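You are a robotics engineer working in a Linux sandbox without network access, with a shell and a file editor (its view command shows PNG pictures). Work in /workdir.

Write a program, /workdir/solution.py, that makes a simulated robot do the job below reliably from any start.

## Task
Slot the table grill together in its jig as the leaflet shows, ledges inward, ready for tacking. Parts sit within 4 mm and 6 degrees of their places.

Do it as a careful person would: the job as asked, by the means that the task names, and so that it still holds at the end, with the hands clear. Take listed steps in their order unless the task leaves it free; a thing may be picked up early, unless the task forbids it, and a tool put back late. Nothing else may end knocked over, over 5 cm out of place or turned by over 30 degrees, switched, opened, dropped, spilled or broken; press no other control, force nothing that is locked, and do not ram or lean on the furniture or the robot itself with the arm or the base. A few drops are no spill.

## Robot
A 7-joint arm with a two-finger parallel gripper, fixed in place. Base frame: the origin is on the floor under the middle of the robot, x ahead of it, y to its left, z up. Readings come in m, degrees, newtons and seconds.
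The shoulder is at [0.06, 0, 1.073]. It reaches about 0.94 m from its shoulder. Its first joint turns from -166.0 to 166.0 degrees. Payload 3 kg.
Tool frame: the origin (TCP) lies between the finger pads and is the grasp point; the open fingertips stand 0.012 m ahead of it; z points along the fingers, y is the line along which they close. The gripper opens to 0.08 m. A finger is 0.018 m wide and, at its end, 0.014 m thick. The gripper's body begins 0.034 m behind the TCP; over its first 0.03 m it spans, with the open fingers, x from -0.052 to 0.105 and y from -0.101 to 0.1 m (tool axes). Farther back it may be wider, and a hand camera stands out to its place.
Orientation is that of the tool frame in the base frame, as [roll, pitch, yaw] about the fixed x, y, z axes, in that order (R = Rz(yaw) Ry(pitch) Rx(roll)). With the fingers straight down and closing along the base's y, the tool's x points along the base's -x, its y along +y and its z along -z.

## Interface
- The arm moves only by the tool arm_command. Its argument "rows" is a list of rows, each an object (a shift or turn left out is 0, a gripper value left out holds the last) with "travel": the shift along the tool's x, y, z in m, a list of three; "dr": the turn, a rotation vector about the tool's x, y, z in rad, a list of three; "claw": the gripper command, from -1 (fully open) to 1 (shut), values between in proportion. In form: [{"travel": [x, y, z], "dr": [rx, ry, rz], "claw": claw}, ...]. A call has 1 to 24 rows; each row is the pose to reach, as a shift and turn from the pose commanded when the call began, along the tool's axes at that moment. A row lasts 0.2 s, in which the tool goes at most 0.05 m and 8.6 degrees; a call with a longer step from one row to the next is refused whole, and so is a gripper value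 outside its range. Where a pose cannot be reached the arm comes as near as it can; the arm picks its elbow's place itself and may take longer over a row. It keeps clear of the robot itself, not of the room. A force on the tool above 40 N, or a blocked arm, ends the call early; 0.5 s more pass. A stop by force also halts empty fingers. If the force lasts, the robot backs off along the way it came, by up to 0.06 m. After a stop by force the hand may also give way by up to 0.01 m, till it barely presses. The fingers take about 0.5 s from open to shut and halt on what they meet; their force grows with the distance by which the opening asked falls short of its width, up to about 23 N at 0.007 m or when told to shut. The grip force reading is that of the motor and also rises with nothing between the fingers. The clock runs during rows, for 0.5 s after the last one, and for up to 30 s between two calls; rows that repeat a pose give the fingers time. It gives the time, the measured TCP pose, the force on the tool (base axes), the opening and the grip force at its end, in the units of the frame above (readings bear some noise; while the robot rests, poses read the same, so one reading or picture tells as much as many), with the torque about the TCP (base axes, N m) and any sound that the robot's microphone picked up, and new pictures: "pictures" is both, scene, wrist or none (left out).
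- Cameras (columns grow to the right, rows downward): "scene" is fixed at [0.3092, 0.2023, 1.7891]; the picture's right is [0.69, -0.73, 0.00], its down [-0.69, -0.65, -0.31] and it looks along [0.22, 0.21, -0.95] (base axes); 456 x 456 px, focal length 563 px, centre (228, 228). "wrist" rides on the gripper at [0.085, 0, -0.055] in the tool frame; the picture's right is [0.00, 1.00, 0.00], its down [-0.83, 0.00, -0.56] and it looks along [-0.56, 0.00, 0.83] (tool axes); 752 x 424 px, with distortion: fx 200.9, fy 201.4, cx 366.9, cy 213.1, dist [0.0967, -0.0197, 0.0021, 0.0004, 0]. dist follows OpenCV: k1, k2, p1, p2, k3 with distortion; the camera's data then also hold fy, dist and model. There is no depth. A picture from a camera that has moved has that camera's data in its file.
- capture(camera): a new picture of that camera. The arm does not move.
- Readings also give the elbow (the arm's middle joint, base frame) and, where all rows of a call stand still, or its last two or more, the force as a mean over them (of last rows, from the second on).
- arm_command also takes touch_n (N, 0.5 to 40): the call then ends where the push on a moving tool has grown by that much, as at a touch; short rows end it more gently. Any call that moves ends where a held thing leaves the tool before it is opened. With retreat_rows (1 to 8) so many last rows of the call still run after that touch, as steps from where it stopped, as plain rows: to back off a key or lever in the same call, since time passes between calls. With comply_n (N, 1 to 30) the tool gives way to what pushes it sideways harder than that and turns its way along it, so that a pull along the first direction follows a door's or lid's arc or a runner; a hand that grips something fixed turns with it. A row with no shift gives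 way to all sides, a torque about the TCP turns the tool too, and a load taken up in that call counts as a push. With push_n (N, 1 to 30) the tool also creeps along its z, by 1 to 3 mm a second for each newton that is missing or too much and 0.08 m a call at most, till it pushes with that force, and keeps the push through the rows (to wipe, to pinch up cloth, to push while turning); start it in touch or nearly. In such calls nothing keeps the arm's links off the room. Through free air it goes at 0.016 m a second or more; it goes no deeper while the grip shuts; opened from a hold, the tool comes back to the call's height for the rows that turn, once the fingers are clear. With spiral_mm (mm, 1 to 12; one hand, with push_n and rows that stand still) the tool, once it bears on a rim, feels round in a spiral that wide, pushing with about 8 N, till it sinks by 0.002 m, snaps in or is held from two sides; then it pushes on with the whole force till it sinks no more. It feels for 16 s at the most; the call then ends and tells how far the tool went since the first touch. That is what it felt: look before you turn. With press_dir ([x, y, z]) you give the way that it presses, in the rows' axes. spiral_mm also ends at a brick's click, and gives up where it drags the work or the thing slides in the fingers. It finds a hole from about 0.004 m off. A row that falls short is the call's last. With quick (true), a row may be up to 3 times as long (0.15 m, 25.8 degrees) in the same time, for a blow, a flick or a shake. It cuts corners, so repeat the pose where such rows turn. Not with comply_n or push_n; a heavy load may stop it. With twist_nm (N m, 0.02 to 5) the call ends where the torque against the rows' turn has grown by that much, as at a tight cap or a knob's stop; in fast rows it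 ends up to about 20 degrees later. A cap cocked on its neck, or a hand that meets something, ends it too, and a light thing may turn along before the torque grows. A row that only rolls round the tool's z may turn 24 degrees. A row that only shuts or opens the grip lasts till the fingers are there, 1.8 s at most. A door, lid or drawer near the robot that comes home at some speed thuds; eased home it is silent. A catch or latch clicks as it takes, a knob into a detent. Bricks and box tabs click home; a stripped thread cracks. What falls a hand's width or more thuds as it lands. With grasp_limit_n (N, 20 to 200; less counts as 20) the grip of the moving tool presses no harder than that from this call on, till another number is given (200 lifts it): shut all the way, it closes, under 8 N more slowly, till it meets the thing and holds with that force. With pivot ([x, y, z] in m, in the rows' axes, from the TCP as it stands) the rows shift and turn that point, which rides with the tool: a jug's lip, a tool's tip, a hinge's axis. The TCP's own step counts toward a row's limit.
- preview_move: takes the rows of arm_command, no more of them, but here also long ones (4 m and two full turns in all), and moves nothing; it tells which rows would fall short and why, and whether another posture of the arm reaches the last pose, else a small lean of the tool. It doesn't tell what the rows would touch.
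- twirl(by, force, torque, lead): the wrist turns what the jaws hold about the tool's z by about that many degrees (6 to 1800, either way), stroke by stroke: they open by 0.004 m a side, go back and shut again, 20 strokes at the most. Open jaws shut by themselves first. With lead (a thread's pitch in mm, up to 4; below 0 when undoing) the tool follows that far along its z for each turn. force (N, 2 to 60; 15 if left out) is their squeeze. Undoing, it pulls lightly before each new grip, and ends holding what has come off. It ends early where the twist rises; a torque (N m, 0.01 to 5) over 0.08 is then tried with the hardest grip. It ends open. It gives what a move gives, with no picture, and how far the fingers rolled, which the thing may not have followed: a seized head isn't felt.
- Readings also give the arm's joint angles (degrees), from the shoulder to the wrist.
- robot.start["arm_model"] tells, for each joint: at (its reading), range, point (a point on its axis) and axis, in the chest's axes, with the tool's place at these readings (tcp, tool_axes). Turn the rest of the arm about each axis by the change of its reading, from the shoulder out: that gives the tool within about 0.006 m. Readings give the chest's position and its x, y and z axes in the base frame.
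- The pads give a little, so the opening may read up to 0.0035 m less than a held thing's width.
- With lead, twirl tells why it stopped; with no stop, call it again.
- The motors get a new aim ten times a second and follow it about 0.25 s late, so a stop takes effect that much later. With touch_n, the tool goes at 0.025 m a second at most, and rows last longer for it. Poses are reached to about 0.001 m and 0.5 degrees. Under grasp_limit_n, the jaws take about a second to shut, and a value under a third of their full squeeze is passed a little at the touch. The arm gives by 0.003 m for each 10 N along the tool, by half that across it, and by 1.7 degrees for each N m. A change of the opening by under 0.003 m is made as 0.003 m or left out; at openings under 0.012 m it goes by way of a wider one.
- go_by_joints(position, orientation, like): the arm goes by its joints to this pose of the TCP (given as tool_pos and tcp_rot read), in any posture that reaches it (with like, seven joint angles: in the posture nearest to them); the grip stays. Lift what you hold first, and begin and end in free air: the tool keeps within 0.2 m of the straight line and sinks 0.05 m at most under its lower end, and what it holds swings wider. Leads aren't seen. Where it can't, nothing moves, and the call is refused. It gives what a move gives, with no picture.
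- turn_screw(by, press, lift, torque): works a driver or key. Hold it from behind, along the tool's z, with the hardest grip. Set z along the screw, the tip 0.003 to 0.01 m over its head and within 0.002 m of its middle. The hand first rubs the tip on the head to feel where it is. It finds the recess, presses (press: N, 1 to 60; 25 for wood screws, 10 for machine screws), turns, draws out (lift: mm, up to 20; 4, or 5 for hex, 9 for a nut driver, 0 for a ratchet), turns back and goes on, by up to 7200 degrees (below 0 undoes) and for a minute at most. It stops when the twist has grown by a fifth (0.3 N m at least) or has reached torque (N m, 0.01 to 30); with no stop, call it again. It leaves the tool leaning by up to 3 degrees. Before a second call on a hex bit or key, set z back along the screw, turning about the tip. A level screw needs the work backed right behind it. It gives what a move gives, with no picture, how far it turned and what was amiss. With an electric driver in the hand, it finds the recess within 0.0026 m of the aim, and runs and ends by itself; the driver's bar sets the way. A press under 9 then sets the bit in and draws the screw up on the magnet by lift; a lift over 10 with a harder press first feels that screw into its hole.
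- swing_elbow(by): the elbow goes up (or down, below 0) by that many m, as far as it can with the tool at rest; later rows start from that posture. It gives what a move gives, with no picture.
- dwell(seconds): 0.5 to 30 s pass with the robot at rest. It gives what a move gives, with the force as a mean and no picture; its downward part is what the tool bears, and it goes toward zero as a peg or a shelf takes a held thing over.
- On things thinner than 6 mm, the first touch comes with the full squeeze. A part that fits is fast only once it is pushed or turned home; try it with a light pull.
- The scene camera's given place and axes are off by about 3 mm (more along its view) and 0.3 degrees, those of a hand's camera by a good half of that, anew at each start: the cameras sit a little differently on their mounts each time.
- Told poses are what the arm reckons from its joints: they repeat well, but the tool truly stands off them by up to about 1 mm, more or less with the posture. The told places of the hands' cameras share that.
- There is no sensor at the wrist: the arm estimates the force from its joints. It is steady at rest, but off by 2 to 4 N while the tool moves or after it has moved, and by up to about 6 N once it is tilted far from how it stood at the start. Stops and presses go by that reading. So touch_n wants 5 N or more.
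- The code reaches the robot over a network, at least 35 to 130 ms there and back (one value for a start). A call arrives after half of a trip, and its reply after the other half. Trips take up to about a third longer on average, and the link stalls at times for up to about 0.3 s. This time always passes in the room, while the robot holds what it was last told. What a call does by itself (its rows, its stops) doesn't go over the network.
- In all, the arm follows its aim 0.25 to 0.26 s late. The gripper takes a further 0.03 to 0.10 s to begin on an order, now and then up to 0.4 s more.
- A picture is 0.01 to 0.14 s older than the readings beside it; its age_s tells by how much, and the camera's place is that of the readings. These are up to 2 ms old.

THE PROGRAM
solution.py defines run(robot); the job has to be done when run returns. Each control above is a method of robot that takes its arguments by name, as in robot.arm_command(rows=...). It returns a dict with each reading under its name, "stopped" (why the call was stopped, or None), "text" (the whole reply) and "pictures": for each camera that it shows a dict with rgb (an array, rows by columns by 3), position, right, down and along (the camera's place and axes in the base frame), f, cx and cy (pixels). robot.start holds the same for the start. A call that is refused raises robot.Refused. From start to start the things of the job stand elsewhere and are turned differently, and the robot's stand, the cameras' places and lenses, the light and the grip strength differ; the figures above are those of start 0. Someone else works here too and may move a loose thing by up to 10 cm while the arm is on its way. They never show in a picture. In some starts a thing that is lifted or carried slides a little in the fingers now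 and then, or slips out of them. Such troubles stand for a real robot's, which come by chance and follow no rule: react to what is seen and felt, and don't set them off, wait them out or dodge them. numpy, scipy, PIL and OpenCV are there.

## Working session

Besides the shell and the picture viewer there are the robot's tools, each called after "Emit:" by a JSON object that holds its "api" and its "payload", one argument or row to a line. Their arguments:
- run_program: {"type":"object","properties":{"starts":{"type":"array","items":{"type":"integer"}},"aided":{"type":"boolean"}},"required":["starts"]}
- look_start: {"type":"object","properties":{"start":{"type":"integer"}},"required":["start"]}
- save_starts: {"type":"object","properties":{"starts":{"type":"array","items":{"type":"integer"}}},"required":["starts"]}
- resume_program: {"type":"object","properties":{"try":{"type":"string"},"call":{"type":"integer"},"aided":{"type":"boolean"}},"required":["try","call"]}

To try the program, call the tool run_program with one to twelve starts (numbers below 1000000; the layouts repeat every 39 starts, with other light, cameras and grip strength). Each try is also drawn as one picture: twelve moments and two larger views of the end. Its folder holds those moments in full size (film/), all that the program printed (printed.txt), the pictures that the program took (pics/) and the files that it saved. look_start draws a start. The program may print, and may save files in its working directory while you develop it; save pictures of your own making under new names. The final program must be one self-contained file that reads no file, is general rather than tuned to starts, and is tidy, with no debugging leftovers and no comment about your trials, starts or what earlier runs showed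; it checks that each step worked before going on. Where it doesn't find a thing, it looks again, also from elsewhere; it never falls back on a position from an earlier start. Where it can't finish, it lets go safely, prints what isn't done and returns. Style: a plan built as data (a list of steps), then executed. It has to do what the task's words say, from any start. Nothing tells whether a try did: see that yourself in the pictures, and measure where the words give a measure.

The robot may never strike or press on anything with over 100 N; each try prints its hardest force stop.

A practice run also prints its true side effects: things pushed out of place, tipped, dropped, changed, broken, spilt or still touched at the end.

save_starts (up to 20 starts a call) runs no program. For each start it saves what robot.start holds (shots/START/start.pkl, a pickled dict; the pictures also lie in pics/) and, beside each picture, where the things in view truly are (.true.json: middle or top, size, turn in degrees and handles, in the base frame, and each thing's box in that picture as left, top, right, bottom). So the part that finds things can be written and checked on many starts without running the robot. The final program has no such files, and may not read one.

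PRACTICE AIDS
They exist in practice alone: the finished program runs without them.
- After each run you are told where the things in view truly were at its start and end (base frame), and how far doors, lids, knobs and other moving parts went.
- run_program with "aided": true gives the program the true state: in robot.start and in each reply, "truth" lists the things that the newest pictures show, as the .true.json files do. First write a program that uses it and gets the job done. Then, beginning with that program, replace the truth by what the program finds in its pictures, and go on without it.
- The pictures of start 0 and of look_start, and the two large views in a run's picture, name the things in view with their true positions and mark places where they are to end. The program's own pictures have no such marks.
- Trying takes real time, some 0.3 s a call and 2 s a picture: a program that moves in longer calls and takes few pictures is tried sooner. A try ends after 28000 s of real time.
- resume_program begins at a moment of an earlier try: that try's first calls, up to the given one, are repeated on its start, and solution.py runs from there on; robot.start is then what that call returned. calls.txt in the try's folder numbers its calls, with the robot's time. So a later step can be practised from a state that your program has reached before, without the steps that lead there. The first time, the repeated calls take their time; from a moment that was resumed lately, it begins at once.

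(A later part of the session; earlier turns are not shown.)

```bash
cd /workdir && ls && cat dev/build.sh && wc -l src/*.py solution.py
```

```text
__pycache__
dev
pics
runs
shots
solution.py
src
src_v1
src_v2
src_v3
src_v4
start0
v
#!/bin/bash
# build.sh [tail.py]: solution.py from src parts (+ optional development tail)
cd /workdir; cat src/*.py > dev/prog.py
cat dev/prog.py $1 > solution.py
python -m py_compile solution.py && wc -l solution.py
   289 src/10_geometry.py
   234 src/20_views.py
   375 src/30_find.py
   217 src/35_volume.py
   195 src/40_arm.py
   299 src/50_grasps.py
   738 src/60_job.py
  2438 solution.py
  4785 total
```

```bash
cd /workdir && dev/build.sh && grep -n "open(\|pickle\|truth\|import " solution.py | head -30 && sed -n 1,60p solution.py
```

```text
2347 solution.py
6:import itertools
7:from collections import Counter
8:from collections.abc import Callable
9:from contextlib import suppress
10:from dataclasses import dataclass
11:from functools import cache, cached_property
13:import cv2
14:import numpy as np
15:from numpy.linalg import inv, norm
16:from scipy import ndimage
17:from scipy.spatial import cKDTree
18:from scipy.spatial.transform import Rotation
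"""Slot a table grill together in its jig.

Lengths are in mm, angles in degrees, poses are 4 x 4 matrices. The bench frame has its origin on
the bench under the middle of the jig, x away from the robot, y to the left and z up.
"""
import itertools
from collections import Counter
from collections.abc import Callable
from contextlib import suppress
from dataclasses import dataclass
from functools import cache, cached_property

import cv2
import numpy as np
from numpy.linalg import inv, norm
from scipy import ndimage
from scipy.spatial import cKDTree
from scipy.spatial.transform import Rotation


class Trouble(Exception):
    """A step did not go as planned."""


# ---------------------------------------------------------------- geometry

def placed(at, axes):
    T = np.eye(4)
    T[:3, :3], T[:3, 3] = axes, at
    return T


def pose(at=(0, 0, 0), yaw=0, pitch=0, roll=0):
    return placed(at, Rotation.from_euler('ZYX', [yaw, pitch, roll], degrees=True).as_matrix())


def nudge(step):
    """The pose for a shift and a rotation vector."""
    return placed(step[:3], Rotation.from_rotvec(np.radians(step[3:])).as_matrix())


def offset(A, B):
    """Shift and rotation vector from A to B, in the axes of A."""
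    T = inv(A) @ B
    return np.r_[T[:3, 3], np.degrees(Rotation.from_matrix(T[:3, :3]).as_rotvec())]


def apply(T, points):
    return np.asarray(points, float) @ T[:3, :3].T + T[:3, 3]


def shifted(T, x=0, y=0, z=0):
    return placed(T[:3, 3] + (x, y, z), T[:3, :3])


def heading(v):
    return np.degrees(np.arctan2(v[1], v[0]))


def unit(v):
```

```bash
cd /workdir && cat src/60_job.py
```

```text
# ---------------------------------------------------------------- the job

CLEAR_HEIGHT, FREE_HEIGHT = 135, 340
JIG_VIEWS = [(0, 0, 200), (-90, 28, 170), (-90, 0, 150), (0, 0, 150), (90, 0, 150), (90, 28, 170), (180, 0, 150)]
BENCH_VIEWS = [(60, 60), (60, -130), (30, -290), (-30, -420), (-140, -330), (-150, -90), (-150, 160), (-10, 260)]
FRONT_VIEWS = [(-110, 60), (-110, -200)]
JIG_AREA = np.array([[(-92, -100, 0), (92, 100, 200)]])
BENCH_AREA = (-10, -90), (290, 460)
SEARCH_AREAS = [((-30, y), (310, 240)) for y in (190, -60, -310)]


def dipped(T, shift, height, tilt=0):
    """The pose T moved to the left, with its left end so much higher and its right end higher still by tilt."""
    return pose(T[:3, 3] + (0, shift, height + tilt / 2), roll=-np.degrees(tilt / 160)) @ placed((0, 0, 0), T[:3, :3])


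def tried_before(T, poses):
    """The cost of a tool pose that is much like some that came to nothing, also with the hand turned round."""
    cost = 0
    for other, (turn, share) in itertools.product(poses, ((0, 1), (180, 0.7))):
        miss = offset(T, other @ pose(yaw=turn))
        cost += share * (6 * (norm(miss[:3]) < 25 and norm(miss[3:]) < 60) + 2 * (norm(miss) < 10))
    return cost


def on_jig(part):
    return box_distance(part.cloud, JIG_AREA) < 0


class Job:
    def __init__(self, robot, places):
        self.arm, self.places = Arm(robot), places
        self.fixtures, self.loose, self.fitted = [Thing(JIG, np.eye(4))], [], {}
        self.views, self.bench, self.vain_searches = [], None, 0
        self.clutter = self.first_clutter = np.zeros((0, 3))
        self.held = self.grasp = self.origin = None
        self.lost, self.stubborn, self.blocked, self.failed_grasps, self.pushes = [], [], [], [], []
        self.measured = self.surveyed = self.cleared = self.checked = self.wound = False

    # -------- what stands where

    @property
    def things(self):
        return [*self.fixtures, *self.fitted.values(), *self.loose]

    def room(self, *without):
        return Room([thing for thing in self.things if thing not in without], self.clutter)

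    def parts(self, shape):
        return [part for part in self.loose if part.shape is shape]

    def racks(self, shape):
        return [thing for thing in self.fixtures if thing.shape is shape]

    def wanted(self, shape):
        return sum(place.shape is shape and place not in self.fitted for place in self.places)

    def missing(self, shape):
        return self.wanted(shape) - len(self.parts(shape))

    def sift(self, parts, things):
        """The credible ones of these parts; each search that was in vain lowers the bar a little."""
        return apart(parts, things, self.bench, min(0.05 * self.vain_searches, 0.14))

    def spot_jig(self):
        """Look for the jig with both cameras, turning the arm aside between looks."""
        arm = self.arm
        for bearing in (None, 70, -30, 20, -80, 120):
            if bearing is not None:
                arm.move(pose(SHOULDER * (1, 1, 0), bearing) @ hand((400, 0, BENCH_HEIGHT + 350)))
            for look in (arm.overview, arm.look):
                guess = guess_jig(look())
                if guess is not None:
                    return guess
        raise Trouble('the jig was not found')

    def measure_jig(self):
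        """Set the bench frame on the jig and calibrate the hand camera by it."""
        arm = self.arm
        arm.frame = np.eye(4)
        arm.frame = self.spot_jig()
        arm.move(hand((-60, 0, 300)), gap=80)
        views = []
        for yaw, pitch, height in JIG_VIEWS:
            if arm.reaches(hand((0, 0, height), yaw, pitch)):
                arm.move(hand((0, 0, height), yaw, pitch))
                views.append(arm.look())
        steps = lattice(span(16, 2), span(16, 2), rz=span(6, 1.5))
        jig, mount = calibrate(views, search(views, Thing(JIG, np.eye(4)), steps)[0].pose)
        if jig.score < 0.35:
            raise Trouble('the jig could not be measured')
        arm.frame, arm.mount = arm.frame @ jig.pose, mount
        for view in views:
            view.camera, view.tool = inv(jig.pose) @ view.camera, inv(jig.pose) @ view.tool
        self.views, self.measured = views, True

    def look_down(self, spots, height=190, yaw=0):
        """Pictures from over these spots, or from as near to them as the arm can come."""
        views, room = [], self.room()
        for spot in spots:
            outward = unit(np.subtract(spot, self.arm.shoulder[:2]))
            poses = (hand((*(spot - back * outward), height), yaw, pitch)
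                     for back in (0, 30, -30, 60, -60, 90, 120) for pitch in (10, 0, -10))
            T = next((T for T in poses if self.can_look_from(T, room)), None)
            if T is not None:
                self.travel(T, 80)
                views.append(self.arm.look())
        return views

    def can_look_from(self, T, room):
        on_bench = self.bench is None or depth_in(self.bench, T[:2, 3]) > -10
        return on_bench and self.arm.reaches(T) and abs(self.arm.bend(T)) > 10 and room.for_hand(T) > 12

    def survey(self):
        """Look the whole bench over, most closely where a part was lost, and note what stands on it."""
        self.check_grill()
        spots = BENCH_VIEWS + ([] if self.views else [(-40, 60), (-40, -80)])
        ring = [part.at[:2] + way for part in self.lost for way in ((-60, 0), (10, 75), (80, 0), (10, -75))]
        views = self.views + self.look_down(ring, 165) + self.look_down(spots) + self.look_down(FRONT_VIEWS, yaw=135)
        if (count := self.vain_searches) and any(map(self.missing, KINDS)):
            views += self.look_down(BENCH_VIEWS + 45 * pose(yaw=100 * count)[:2, 0], 165, 45 * (count % 3 + 1))
        self.views = []
        self.take_stock(views)
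        self.vain_searches += any(map(self.missing, KINDS))
        self.surveyed = True

    def take_stock(self, views):
        before, self.loose = self.loose, []
        self.bench = Map(views, *BENCH_AREA, self.things).bench()
        if not self.racks(PLATE_RACK):
            self.fixtures += Map(views, *BENCH_AREA).find(PLATE_RACK)[:1]
        for shapes in (PLATES, (ROD, HANDLE, CHARCOAL)):
            bench = Map(views, *BENCH_AREA, self.things)
            for shape in filter(self.wanted, shapes):
                self.loose += self.sift(bench.find(shape), self.things)[:self.wanted(shape)]
        if not self.racks(ROD_RACK):
            self.fixtures += bench.find(ROD_RACK)[:1]
        for shape in KINDS:
            self.seek_strays(views, shape, [part for part in before if part.shape is shape])
        self.lost = [part for part in self.lost if self.missing(part.shape)]
        self.clutter = Map(views, *BENCH_AREA, self.things, ()).clutter(self.bench, ALL_LEVELS)
        if not len(self.first_clutter):
            self.first_clutter = self.clutter

    def seek_strays(self, views, shape, before):
        """Search in all poses for the parts of a shape that were lost, or that are no longer as they were."""
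        def among(part, parts):
            return any(norm(part.at - other.at) < 8 for other in parts)

        hints = [part for part in self.lost + before if part.shape is shape and not among(part, self.parts(shape))]
        hints += [part for part in self.lost if part.shape is shape and part not in hints]
        found = [part for part in self.parts(shape) if hints and not among(part, before)]
        self.loose = [part for part in self.loose if part not in found]
        count = self.missing(shape)
        areas = [(tuple(part.middle[:2]), (220, 220)) for part in hints[:2]]
        for area in areas + SEARCH_AREAS:
            sure = sum(part.score > SURE_SCORE or upright(part) for part in found) if area in SEARCH_AREAS else 0
            if sure < count:
                found += strays(views, shape, *area, self.things, self.first_clutter, self.bench)
                found = self.sift(found, self.things)
        self.loose += found[:count]

    def viewpoint(self, thing, aside, room, height, earlier):
        """A tool pose from which the camera sees the whole thing, so far aside of its axis and unlike earlier views."""
        outward = unit((thing.middle - self.arm.shoulder) * (1, 1, 0))
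        along, now = heading(thing.pose[:3, 0]), lean_and_yaw(self.arm.aim)[1]
        across, points, options = pose(yaw=along)[:3, 1], thing.cloud[::40], []
        walls = [other.mesh for other in self.things if other.shape in PLATES and other is not thing and thing in self.loose]
        for yaw, back, pitch, rise, share in itertools.product((along, along + 180, 0, 180), (0, 40, 80, 120, -50, -100),
                                                               (0, -15, 20), (0, 45), (1, 0.1) if walls else (1,)):
            at = thing.middle * (1, 1, 0) + share * aside * across - back * outward
            T = hand(at + (0, 0, height + rise), yaw, pitch)
            eye, seen = (T @ MOUNT)[:3, 3], apply(inv(T @ MOUNT), points)
            down = seen[:, 1] / seen[:, 2]
            turn = abs(lean_and_yaw(self.arm.frame @ T)[1] - now)
            alike = sum(max(0, 1.5 * abs(aside) - abs((eye - view.eye) @ across)) for view in earlier)
            cost = abs(back) / 40 + abs(pitch) / 15 + rise / 30 + turn / 200 + alike / 12 + (1 - share) / 2
            unseen = np.any([down < -0.95, down > 0.3, *(hidden(points, eye, wall) for wall in walls)], 0)
            end_on = (thing.shape is ROD) * (unit(eye - thing.middle) @ thing.pose[:3, 0]) ** 8
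            options.append((cost + 9 * unseen.mean() + 8 * end_on, T))
        for _, T in sorted(options, key=lambda option: option[0]):
            if self.can_look_from(T, room):
                return T
        self.surveyed = False
        raise Trouble('there is no place to look from')

    def look_at(self, thing, asides, height):
        room, views = self.room(), []
        for aside in asides:
            self.travel(self.viewpoint(thing, aside, room, height, views), 80)
            views.append(self.arm.look())
        return views

    def locate(self, part):
        """Look at a loose part from close by and put its pose right."""
        for _ in range(3):
            views = self.look_at(part, (55, -55), max(CLEAR_HEIGHT + 10, part.cloud[:, 2].max() + 55))
            others = [thing for thing in self.things if thing is not part]
            near = Map(views, part.at[:2], (190, 190),
                       [thing for thing in others if thing not in self.loose or thing.shape in PLATES])
            found = self.sift(near.find(part.shape), others)
            if not (upright(part) and any(norm(new.at - part.at) < 8 for new in found)):
                found = self.sift([*found, settle_anyhow(views, part, others)], others)
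            if not any(new.score > SURE_SCORE or upright(new) and norm(new.at - part.at) < 8 for new in found):
                found += strays(views, part.shape, part.middle[:2], (160, 160), others, self.first_clutter, self.bench)
                found = self.sift(found, others)
            if not found:
                break
            new = max(found, key=lambda thing: min(thing.score, SURE_SCORE) - norm(thing.middle - part.middle) / 500)
            new = right_way_up(views, new, others)
            moved, part.pose = norm(new.middle - part.middle), new.pose
            if moved < 30:
                fresh = Map(views, part.at[:2], (110, 110), self.things, ()).clutter(self.bench, LOW_LEVELS)
                kept = (abs(self.clutter[:, :2] - part.at[:2]) > 108).any(1) | (self.clutter[:, 2] > 25)
                self.clutter = np.vstack([self.clutter[kept], fresh])
                return
        self.surveyed, self.vain_searches = False, self.vain_searches + 1
        raise Trouble(f'the {KINDS[part.shape].name} is not where it was')

    def inspect(self, place, views):
        """Fit a part at its place; it counts as fitted only if it is seen to sit there."""
        self.fitted.pop(place, None)
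        others = self.things
        if place.shape is ROD:
            seen = trace_rod(views, place.pose, [thing for thing in others if thing.shape in (ROD, HANDLE)], 0)
        else:
            steps = lattice(span(6, 1.5), span(4.5, 1.5), span(4, 2), rx=span(3, 1.5) if place.shape is END else (0,))
            seen = best_fit(views, [place] + search(views, place, steps, others), (3, 3, 3, 3, 2, 2), others)
        miss = offset(place.pose, seen.pose)
        if seen.score > (0.5 if place.shape is ROD else 0.2) and norm(miss[:3]) < 3.2 and norm(miss[3:]) < 5:
            self.fitted[place] = seen
        return seen

    # -------- moving about

    def raised(self, T, height):
        """The pose T at this height, moved away from the robot where the arm cannot fold so far."""
        T = shifted(T, z=height - T[2, 3])
        outward = unit((T[:3, 3] - self.arm.shoulder)[:2])
        while self.arm.stretch(T) < NEAREST:
            T = shifted(T, *4 * outward)
        return T

    def route(self, stops, room):
        """A path by way of these poses that passes over all things: low with a part in hand, else high."""
        arm, boxes, margin = self.arm, [*HAND_BOXES, FINGER_BOX], 13
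        if self.held:
            boxes.append(np.array([self.held.cloud.min(0), self.held.cloud.max(0)]))
            margin += 25 if self.grasp.askew else KINDS[self.held.shape].slide / 2
        poses = stops[:1] + [T for A, B in zip(stops, stops[1:]) for T in arm.path(A, B, 32)]
        needs = np.array([max(room.headroom(T, boxes, margin), T[2, 3], 0 if self.held else CLEAR_HEIGHT) for T in poses])
        needs = np.minimum(np.maximum.accumulate(needs), np.maximum.accumulate(needs[::-1])[::-1])
        between = abs(np.arange(len(needs)) - np.arange(len(needs))[:, None]) - 1
        poses = [self.raised(T, z) for T, z in zip(poses, (needs - 30 * np.maximum(between, 0)).max(1))]
        corners = [stops[0], self.raised(stops[0], min(stops[0][2, 3] + 25, poses[0][2, 3])), *poses, stops[-1]]
        return [T for i, (A, B) in enumerate(zip(corners, corners[1:])) if norm(offset(A, B)) > 0.5
                for T in arm.path(A, B, 48 if 1 < i <= len(poses) else 30 if i else 13)] or stops[-1:]

    def travel(self, T, gap=None):
        """Go to T over the top of everything, and by way of the front where something tall is in the way."""
        arm, room = self.arm, self.room()
        if not self.held and arm.tool[2, 3] < CLEAR_HEIGHT - 10:
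            arm.move(self.raised(arm.commanded, CLEAR_HEIGHT))
        if not self.held:
            arm.raise_elbow()
        ends = [arm.commanded, T]
        turned = shifted(T, *0.6 * (ends[0] - T)[:3, 3])
        for radius in (None, 520, 400):
            front = [shifted(P, *unit((P[:3, 3] - arm.shoulder)[:2]) * radius + (arm.shoulder - P[:3, 3])[:2])
                     for P in ends if radius]
            path = self.route([ends[0], *(front or [turned][:bool(self.held and arm.reaches(turned))]), T], room)
            if all(room.for_hand(P) > min(6, room.for_hand(ends[0]), room.for_hand(T)) - 1 for P in path):
< truncated lines 273-453 >
...d(T, z=10) @ pose((x, 0, 0)))) > 4.5
            if free and all(norm(T[:3, 3] - rod.at) > 20 for rod in self.blocked):
                yield Thing(ROD, T @ pose((x, 0, 0)))

    def best_slit(self, room):
        """The pose in a free slit of the rack that is easiest for the held plate, or None."""
        plates = [Thing(self.held.shape, T @ pose(yaw=turn))
                  for rack in self.racks(PLATE_RACK) for T in slits(rack) for turn in (0, 180)]
        options = [self.best_turn(room, plate, self.grasp, self.held.pose) for plate in plates
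                   if room.for_part(Thing(plate.shape, shifted(plate.pose, z=30))) > 6]
        T, cost = min(options, key=lambda option: option[1], default=(None, np.inf))
        return T if cost < np.inf else None

    def shelves(self, shape, rest, room):
        """Frames in which a plate lies safely on the top edges of two others."""
        stands = [thing for thing in self.things if thing.shape in PLATES and upright(thing)]
        for a, b in itertools.combinations(stands, 2):
            tops = np.vstack([a.cloud, b.cloud])
            tops = tops[tops[:, 2] > tops[:, 2].max() - 2.5]
            middle = pose(np.r_[(a.at + b.at)[:2] / 2, tops[:, 2].max() - SHELF_HEIGHT], heading(a.pose[:3, 0]))
            for yaw, x, y in itertools.product(range(0, 360, 90), (0, 12, -12), span(56, 4)) if a.shape is b.shape else ():
                F = middle @ pose(yaw=yaw) @ pose((x, y, 0))
                plate = Thing(shape, F @ rest.pose)
                under = tops[cKDTree(plate.cloud[:, :2]).query(tops[:, :2])[0] < 1.8]
                if (len(under) > 9 and depth_in(footprint(under), plate.middle[:2]) > 10
                        and room.for_part(Thing(shape, shifted(plate.pose, z=9))) > 6):
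                    yield F

    def spots(self, shape, rest, room):
        """Frames in which a part may take this rest on the free bench, the roomy and handy ones first."""
        places = sorted(lattice(range(-220, 120, 20), range(-340, 320, 20))[:, :3], key=lambda at: norm(at + (160, 0, 0)))
        for margin in (20, 8):
            spots = (Thing(shape, pose(at, yaw) @ rest.pose) for at in places
                     for yaw in range(0, 180 if shape is ROD else 360, 90))
            free = (spot.pose @ inv(rest.pose) for spot in spots
                    if depth_in(self.bench, spot.cloud[::9, :2]).min() > margin + 5 and room.for_part(spot) > margin
                    and not on_jig(spot))
            yield from itertools.islice(free, 60)

    def set_down(self, T, part, above, past):
        """Lower the held part from above T till it touches, and leave it to settle as this part."""
        self.travel(self.tool_for(shifted(T, z=above + KINDS[part.shape].slide)))
        self.feel_to(shifted(T, z=-past), self.arm.trim(self.arm.commanded))
        self.loose.append(part)
        self.release()

    def lay_aside(self):
        """Put the held part where it is easy to take up again and most nearly upright, or else back where it was."""
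        shape, room = self.held.shape, self.room()
        kind, opening = KINDS[shape], self.grasp.width + 6
        for rod in self.notches(room) if shape is ROD else ():
            self.blocked.append(rod)
            done = self.put(rod, 8)
            self.blocked.pop()
            if done:
                return self.loose.append(rod)
        if shape in PLATES and (T := self.best_slit(room)) is not None:
            return self.set_down(T, Thing(shape, T), 35, 15)
        later = self.room(*filter(upright, self.parts(shape))) if shape in PLATES else self.later_room()
        for rest in kind.rests[shape in PLATES:]:
            T, best = kind.letting_go(rest, self.held.pose, opening), None
            least = 24 + REGRASP * (rest.regrasps - (shape in PLATES))
            frames, lift = (self.shelves, 12) if rest.pose[2, 3] > SHELF_HEIGHT else (self.spots, 5)
            for F in () if T is None else frames(shape, rest, room):
                cost = self.fit_cost(room, self.tool_for(shifted(F @ T, z=lift)), opening) / 2
                if cost < least:
                    cost += self.plan_grasp(Thing(shape, F @ rest.pose), later, limit=least - cost)[1]
                if cost < least - 0.5:
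                    best, least = F, cost
            if best is not None:
                return self.set_down(best @ T, Thing(shape, best @ rest.pose), 12, 3)
        self.failed_grasps.append(self.tool_for(self.origin.pose))
        self.set_down(self.origin.pose, self.origin, 12, 3)

    def later_room(self, *without):
        """The room as it will be when the grill stands in the jig."""
        things = [thing for thing in self.things if thing.shape not in PLATES and thing not in without]
        return Room(things + [place for place in self.places if place.shape in (*PLATES, ROD)], self.clutter)

    def plan_slide(self, part, way, room, limit):
        """How far a part had best slide this way to be easier to grasp, and the cost; None where it gains nothing."""
        best, easy = None, 14 + REGRASP * KINDS[part.shape].rests[-1].regrasps
        for length in (30, 50, 80, 110, 140, 180, 230):
            goal = Thing(part.shape, shifted(part.pose, *length * way))
            overhangs = depth_in(self.bench, goal.cloud[:, :2]).min() < 5
            if not room.lets_slide(part, length * way, 7) or overhangs and depth_in(self.bench, goal.middle[:2]) < 55:
                break
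            effort = 3 + length / 50 + 6 * overhangs + 12 * (not room.lets_slide(part, length * way, 3.5))
            grasp, cost = self.plan_grasp(goal, room, None, min(limit - effort, easy), 3)
            if grasp:
                best, limit = length, effort + cost
        return best, limit

    def plan_push(self, part, room, limit):
        """The cheapest way to move a part to where it is easier to grasp: a tool pose, a shift, and whether to press."""
        best, along = None, heading(part.pose[:3, 0])
        turns = [turn for turn in range(0, 360, 45) if part.shape is not ROD or 4 < abs((turn - along + 90) % 180 - 90) < 22]
        for turn in [along, along + 90, along + 180, along + 270, *turns]:
            way = pose(yaw=turn)[:3, 0]
            length, effort = self.plan_slide(part, way, room, limit)
            holds = sorted(pushes(part, way), key=lambda hold: hold[0]) if length else []
            for (cost, T, pressing), stroke in itertools.product(holds, (60, 30, 15)):
                stroke = min(length, stroke)
                cost += effort + (min(length, 60) - stroke) / 15 + tried_before(T, self.pushes)
                for share in np.linspace(0, 1.1, 5):
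                    if cost < limit:
                        cost += self.fit_cost(room, shifted(T, *share * stroke * way), 0) / 8
                if cost < limit:
                    best, limit = (T, stroke * way, pressing), cost
        return best

    def push(self, part, T, shift, pressing):
        """Move a part along with the shut fingers, from behind or by pressing on it."""
        arm = self.arm
        self.pushes.append(T)
        self.reach_in(T, 0, 22, 6 * pressing)
        start, slack = arm.tool, BACKLASH * unit(shift) * (not pressing)
        if pressing:
            arm.follow(arm.path(arm.commanded, shifted(arm.commanded, *shift), 6), push_n=8)
            arm.aim = arm.told
        else:
            arm.feel(shifted(arm.commanded, *shift + slack), 5, 10)
        part.pose = shifted(part.pose, *((arm.tool - start)[:3, 3] - slack) * (1, 1, 0))
        arm.move(shifted(arm.commanded, *(0, 0, 30) - slack), step=10)

    def loosen(self, part):
        """Look at a part, and push it out of a tight place if need be."""
        for pushes_left in range(5, -1, -1):
            self.locate(part)
            room = self.room(part)
            cost = self.plan_grasp(part, room)[1]
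            racked = part.shape in PLATES and upright(part)
            plan = pushes_left and cost > 7 and not racked and part.middle[2] < 70 and self.plan_push(part, room, cost)
            if not plan:
                return
            self.push(part, *plan)

    def take(self, part, target=None):
        """Grasp a part and draw it out from under whatever hangs over it."""
        room = self.room(part)
        grasp = self.plan_grasp(part, room, target)[0]
        if grasp is None:
            self.surveyed = False
            raise Trouble(f'there is no room to grasp the {KINDS[part.shape].name}')
        self.pick(part, grasp)
        shift = room.way_out(Thing(part.shape, self.arm.tool @ self.held.pose))
        self.origin = Thing(part.shape, shifted(self.arm.tool @ self.held.pose, *shift))
        if shift.any():
            self.arm.feel(shifted(self.arm.commanded, *shift[:2], 8), 5)

    # -------- the steps

    def in_the_way(self, part):
        """Whether a part lies on the jig, or could hardly be grasped once the grill stands there."""
        if on_jig(part) or part.shape in PLATES:
            return on_jig(part)
        later = self.plan_grasp(part, self.later_room(part), limit=16)[1]
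        return later >= 16 or later > 6 and self.plan_grasp(part, self.room(part), limit=later - 3)[0] is not None

    def clear_jig(self):
        """Move what is in the way; a part that twice could not be moved waits till the rack is empty."""
        for part in sorted(self.loose, key=lambda part: -part.at[2]):
            if sum(norm(part.middle - spot) < 15 for spot in self.stubborn) < 2 and self.in_the_way(part):
                self.stubborn.append(part.middle)
                self.loosen(part)
                if self.in_the_way(part):
                    self.take(part)
                    self.lay_aside()
        self.cleared = True

    def choose(self, place):
        """The part to take for a place: one that lies toppled on the bench, else the handiest."""
        parts = self.parts(place.shape)
        for part in parts:
            if part.shape is not ROD and not upright(part) and part.cloud[:, 2].min() < 50:
                return part
        return min(parts, key=lambda part: norm(part.at[:2]) / 500 + self.plan_grasp(part, self.room(part), place, 20)[1])

    def fit(self, place):
        """Take a part, set it in its place and see that it sits there."""
        shape, kind = place.shape, KINDS[place.shape]
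        if not self.parts(shape):
            self.surveyed = False
            raise Trouble(f'no {kind.name} was found')
        on_top = sorted(filter(on_jig, self.loose), key=lambda part: -part.cloud[:, 2].mean())
        part = on_top[0] if on_top else self.choose(place)
        if part.shape is shape and norm(part.at - place.at) < 5 and self.check(place, part):
            return
        self.loosen(part)
        self.take(part, place if part.shape is shape else None)
        lead_in = {SIDE: self.mesh_side_plate, CHARCOAL: self.dip_charcoal_plate}.get(shape)
        if part.shape is shape and len(on_top) < 2 and not self.grasp.askew and self.put(place, kind.entry, lead_in):
            self.check(place)
        else:
            self.lay_aside()

    def check(self, place, part=None):
        """Look whether a part sits in its place; if not, it is noted as loose."""
        self.loose = [other for other in self.loose if other is not part]
        inward, views = -np.sign(place.at[:2] @ place.pose[:2, 1] + 1e-6), []
        for asides in ([0], [25, -25]) if place.shape is ROD else ([45 * inward], [15 * inward, -30 * inward]):
            self.fitted[place] = place
            views += self.look_at(place, asides, 170)
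            seen = self.inspect(place, views)
            if place in self.fitted:
                return True
        self.loose.append(part or seen)
        return False

    def check_grill(self):
        """See that the parts that merely rest on the grill have kept their places."""
        places = [place for place in self.fitted if place.shape in (ROD, HANDLE)]
        views = self.look_at(Thing(CHARCOAL, pose((0, 0, 109))), (30, -30), 175) if places else []
        for place in places:
            self.inspect(place, views)
            if place not in self.fitted:
                self.check(place)
        self.checked = True

    def note(self, trouble):
        """After a slip, a bump or something unforeseen, nothing is known for sure."""
        if self.held and not self.arm.holding:
            self.lost.append(Thing(self.held.shape, self.arm.tool @ self.held.pose))
            self.held = None
        if type(trouble) not in (Trouble, Wound):
            self.surveyed = False
        self.wound = self.measured and isinstance(trouble, Wound)

    def withdraw(self):
        """Set down what is still in the hand, and lift the hand clear."""
        arm = self.arm
        if self.held:
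            arm.feel(shifted(arm.commanded, z=-(arm.tool @ self.held.pose)[2, 3]), 5)
            self.release()
        if self.measured:
            arm.move(self.raised(arm.commanded, max(arm.commanded[2, 3], 200)))


PLACES = [
    ('the right end plate', Thing(END, pose((0, -80, 8)))),
    ('the left end plate', Thing(END, pose((0, 80, 8), 180))),
    ('the far side plate', Thing(SIDE, pose((60, 0, 48), 90))),
    ('the near side plate', Thing(SIDE, pose((-60, 0, 48), 90))),
    ('the charcoal plate', Thing(CHARCOAL, pose((0, 0, 53), 90))),
    *((f'rod {i + 1}', Thing(ROD, pose((0, y, 109)))) for i, y in enumerate(span(56, 28))),
    ('the right handle', Thing(HANDLE, pose((0, -80, 89), -90))),
    ('the left handle', Thing(HANDLE, pose((0, 80, 89), 90))),
]


@dataclass(eq=False)
class Step:
    """Something to do whenever its goal does not hold, so many times at the most."""
    name: str
    action: Callable
    goal: Callable
    tries: int


def fitting(name, place):
    return Step(f'fit {name}', lambda job: job.fit(place), lambda job: place in job.fitted, 14)


PLAN = [
    Step('find the jig', Job.measure_jig, lambda job: job.measured, 4),
    Step('unwind the arm', Job.unwind, lambda job: not job.wound, 12),
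    Step('empty the hand', Job.lay_aside, lambda job: not job.held, 8),
    Step('look the bench over', Job.survey, lambda job: job.surveyed, 24),
    Step('clear the jig', Job.clear_jig, lambda job: job.cleared, 12),
    *(fitting(name, place) for name, place in PLACES),
    Step('check the grill', Job.check_grill, lambda job: job.checked, 6),
]


def run(robot):
    job, tried = Job(robot, [place for _, place in PLACES]), Counter()
    while (left := [step for step in PLAN if not step.goal(job)]) and tried[left[0]] < left[0].tries:
        tried[left[0]] += 1
        try:
            left[0].action(job)
        except Exception as trouble:
            print(f'{left[0].name}: {trouble}')
            job.note(trouble)
    with suppress(Trouble):
        job.withdraw()
    print('Not done: ' + ', '.join(step.name for step in left) if left else 'The grill is slotted together.')
```

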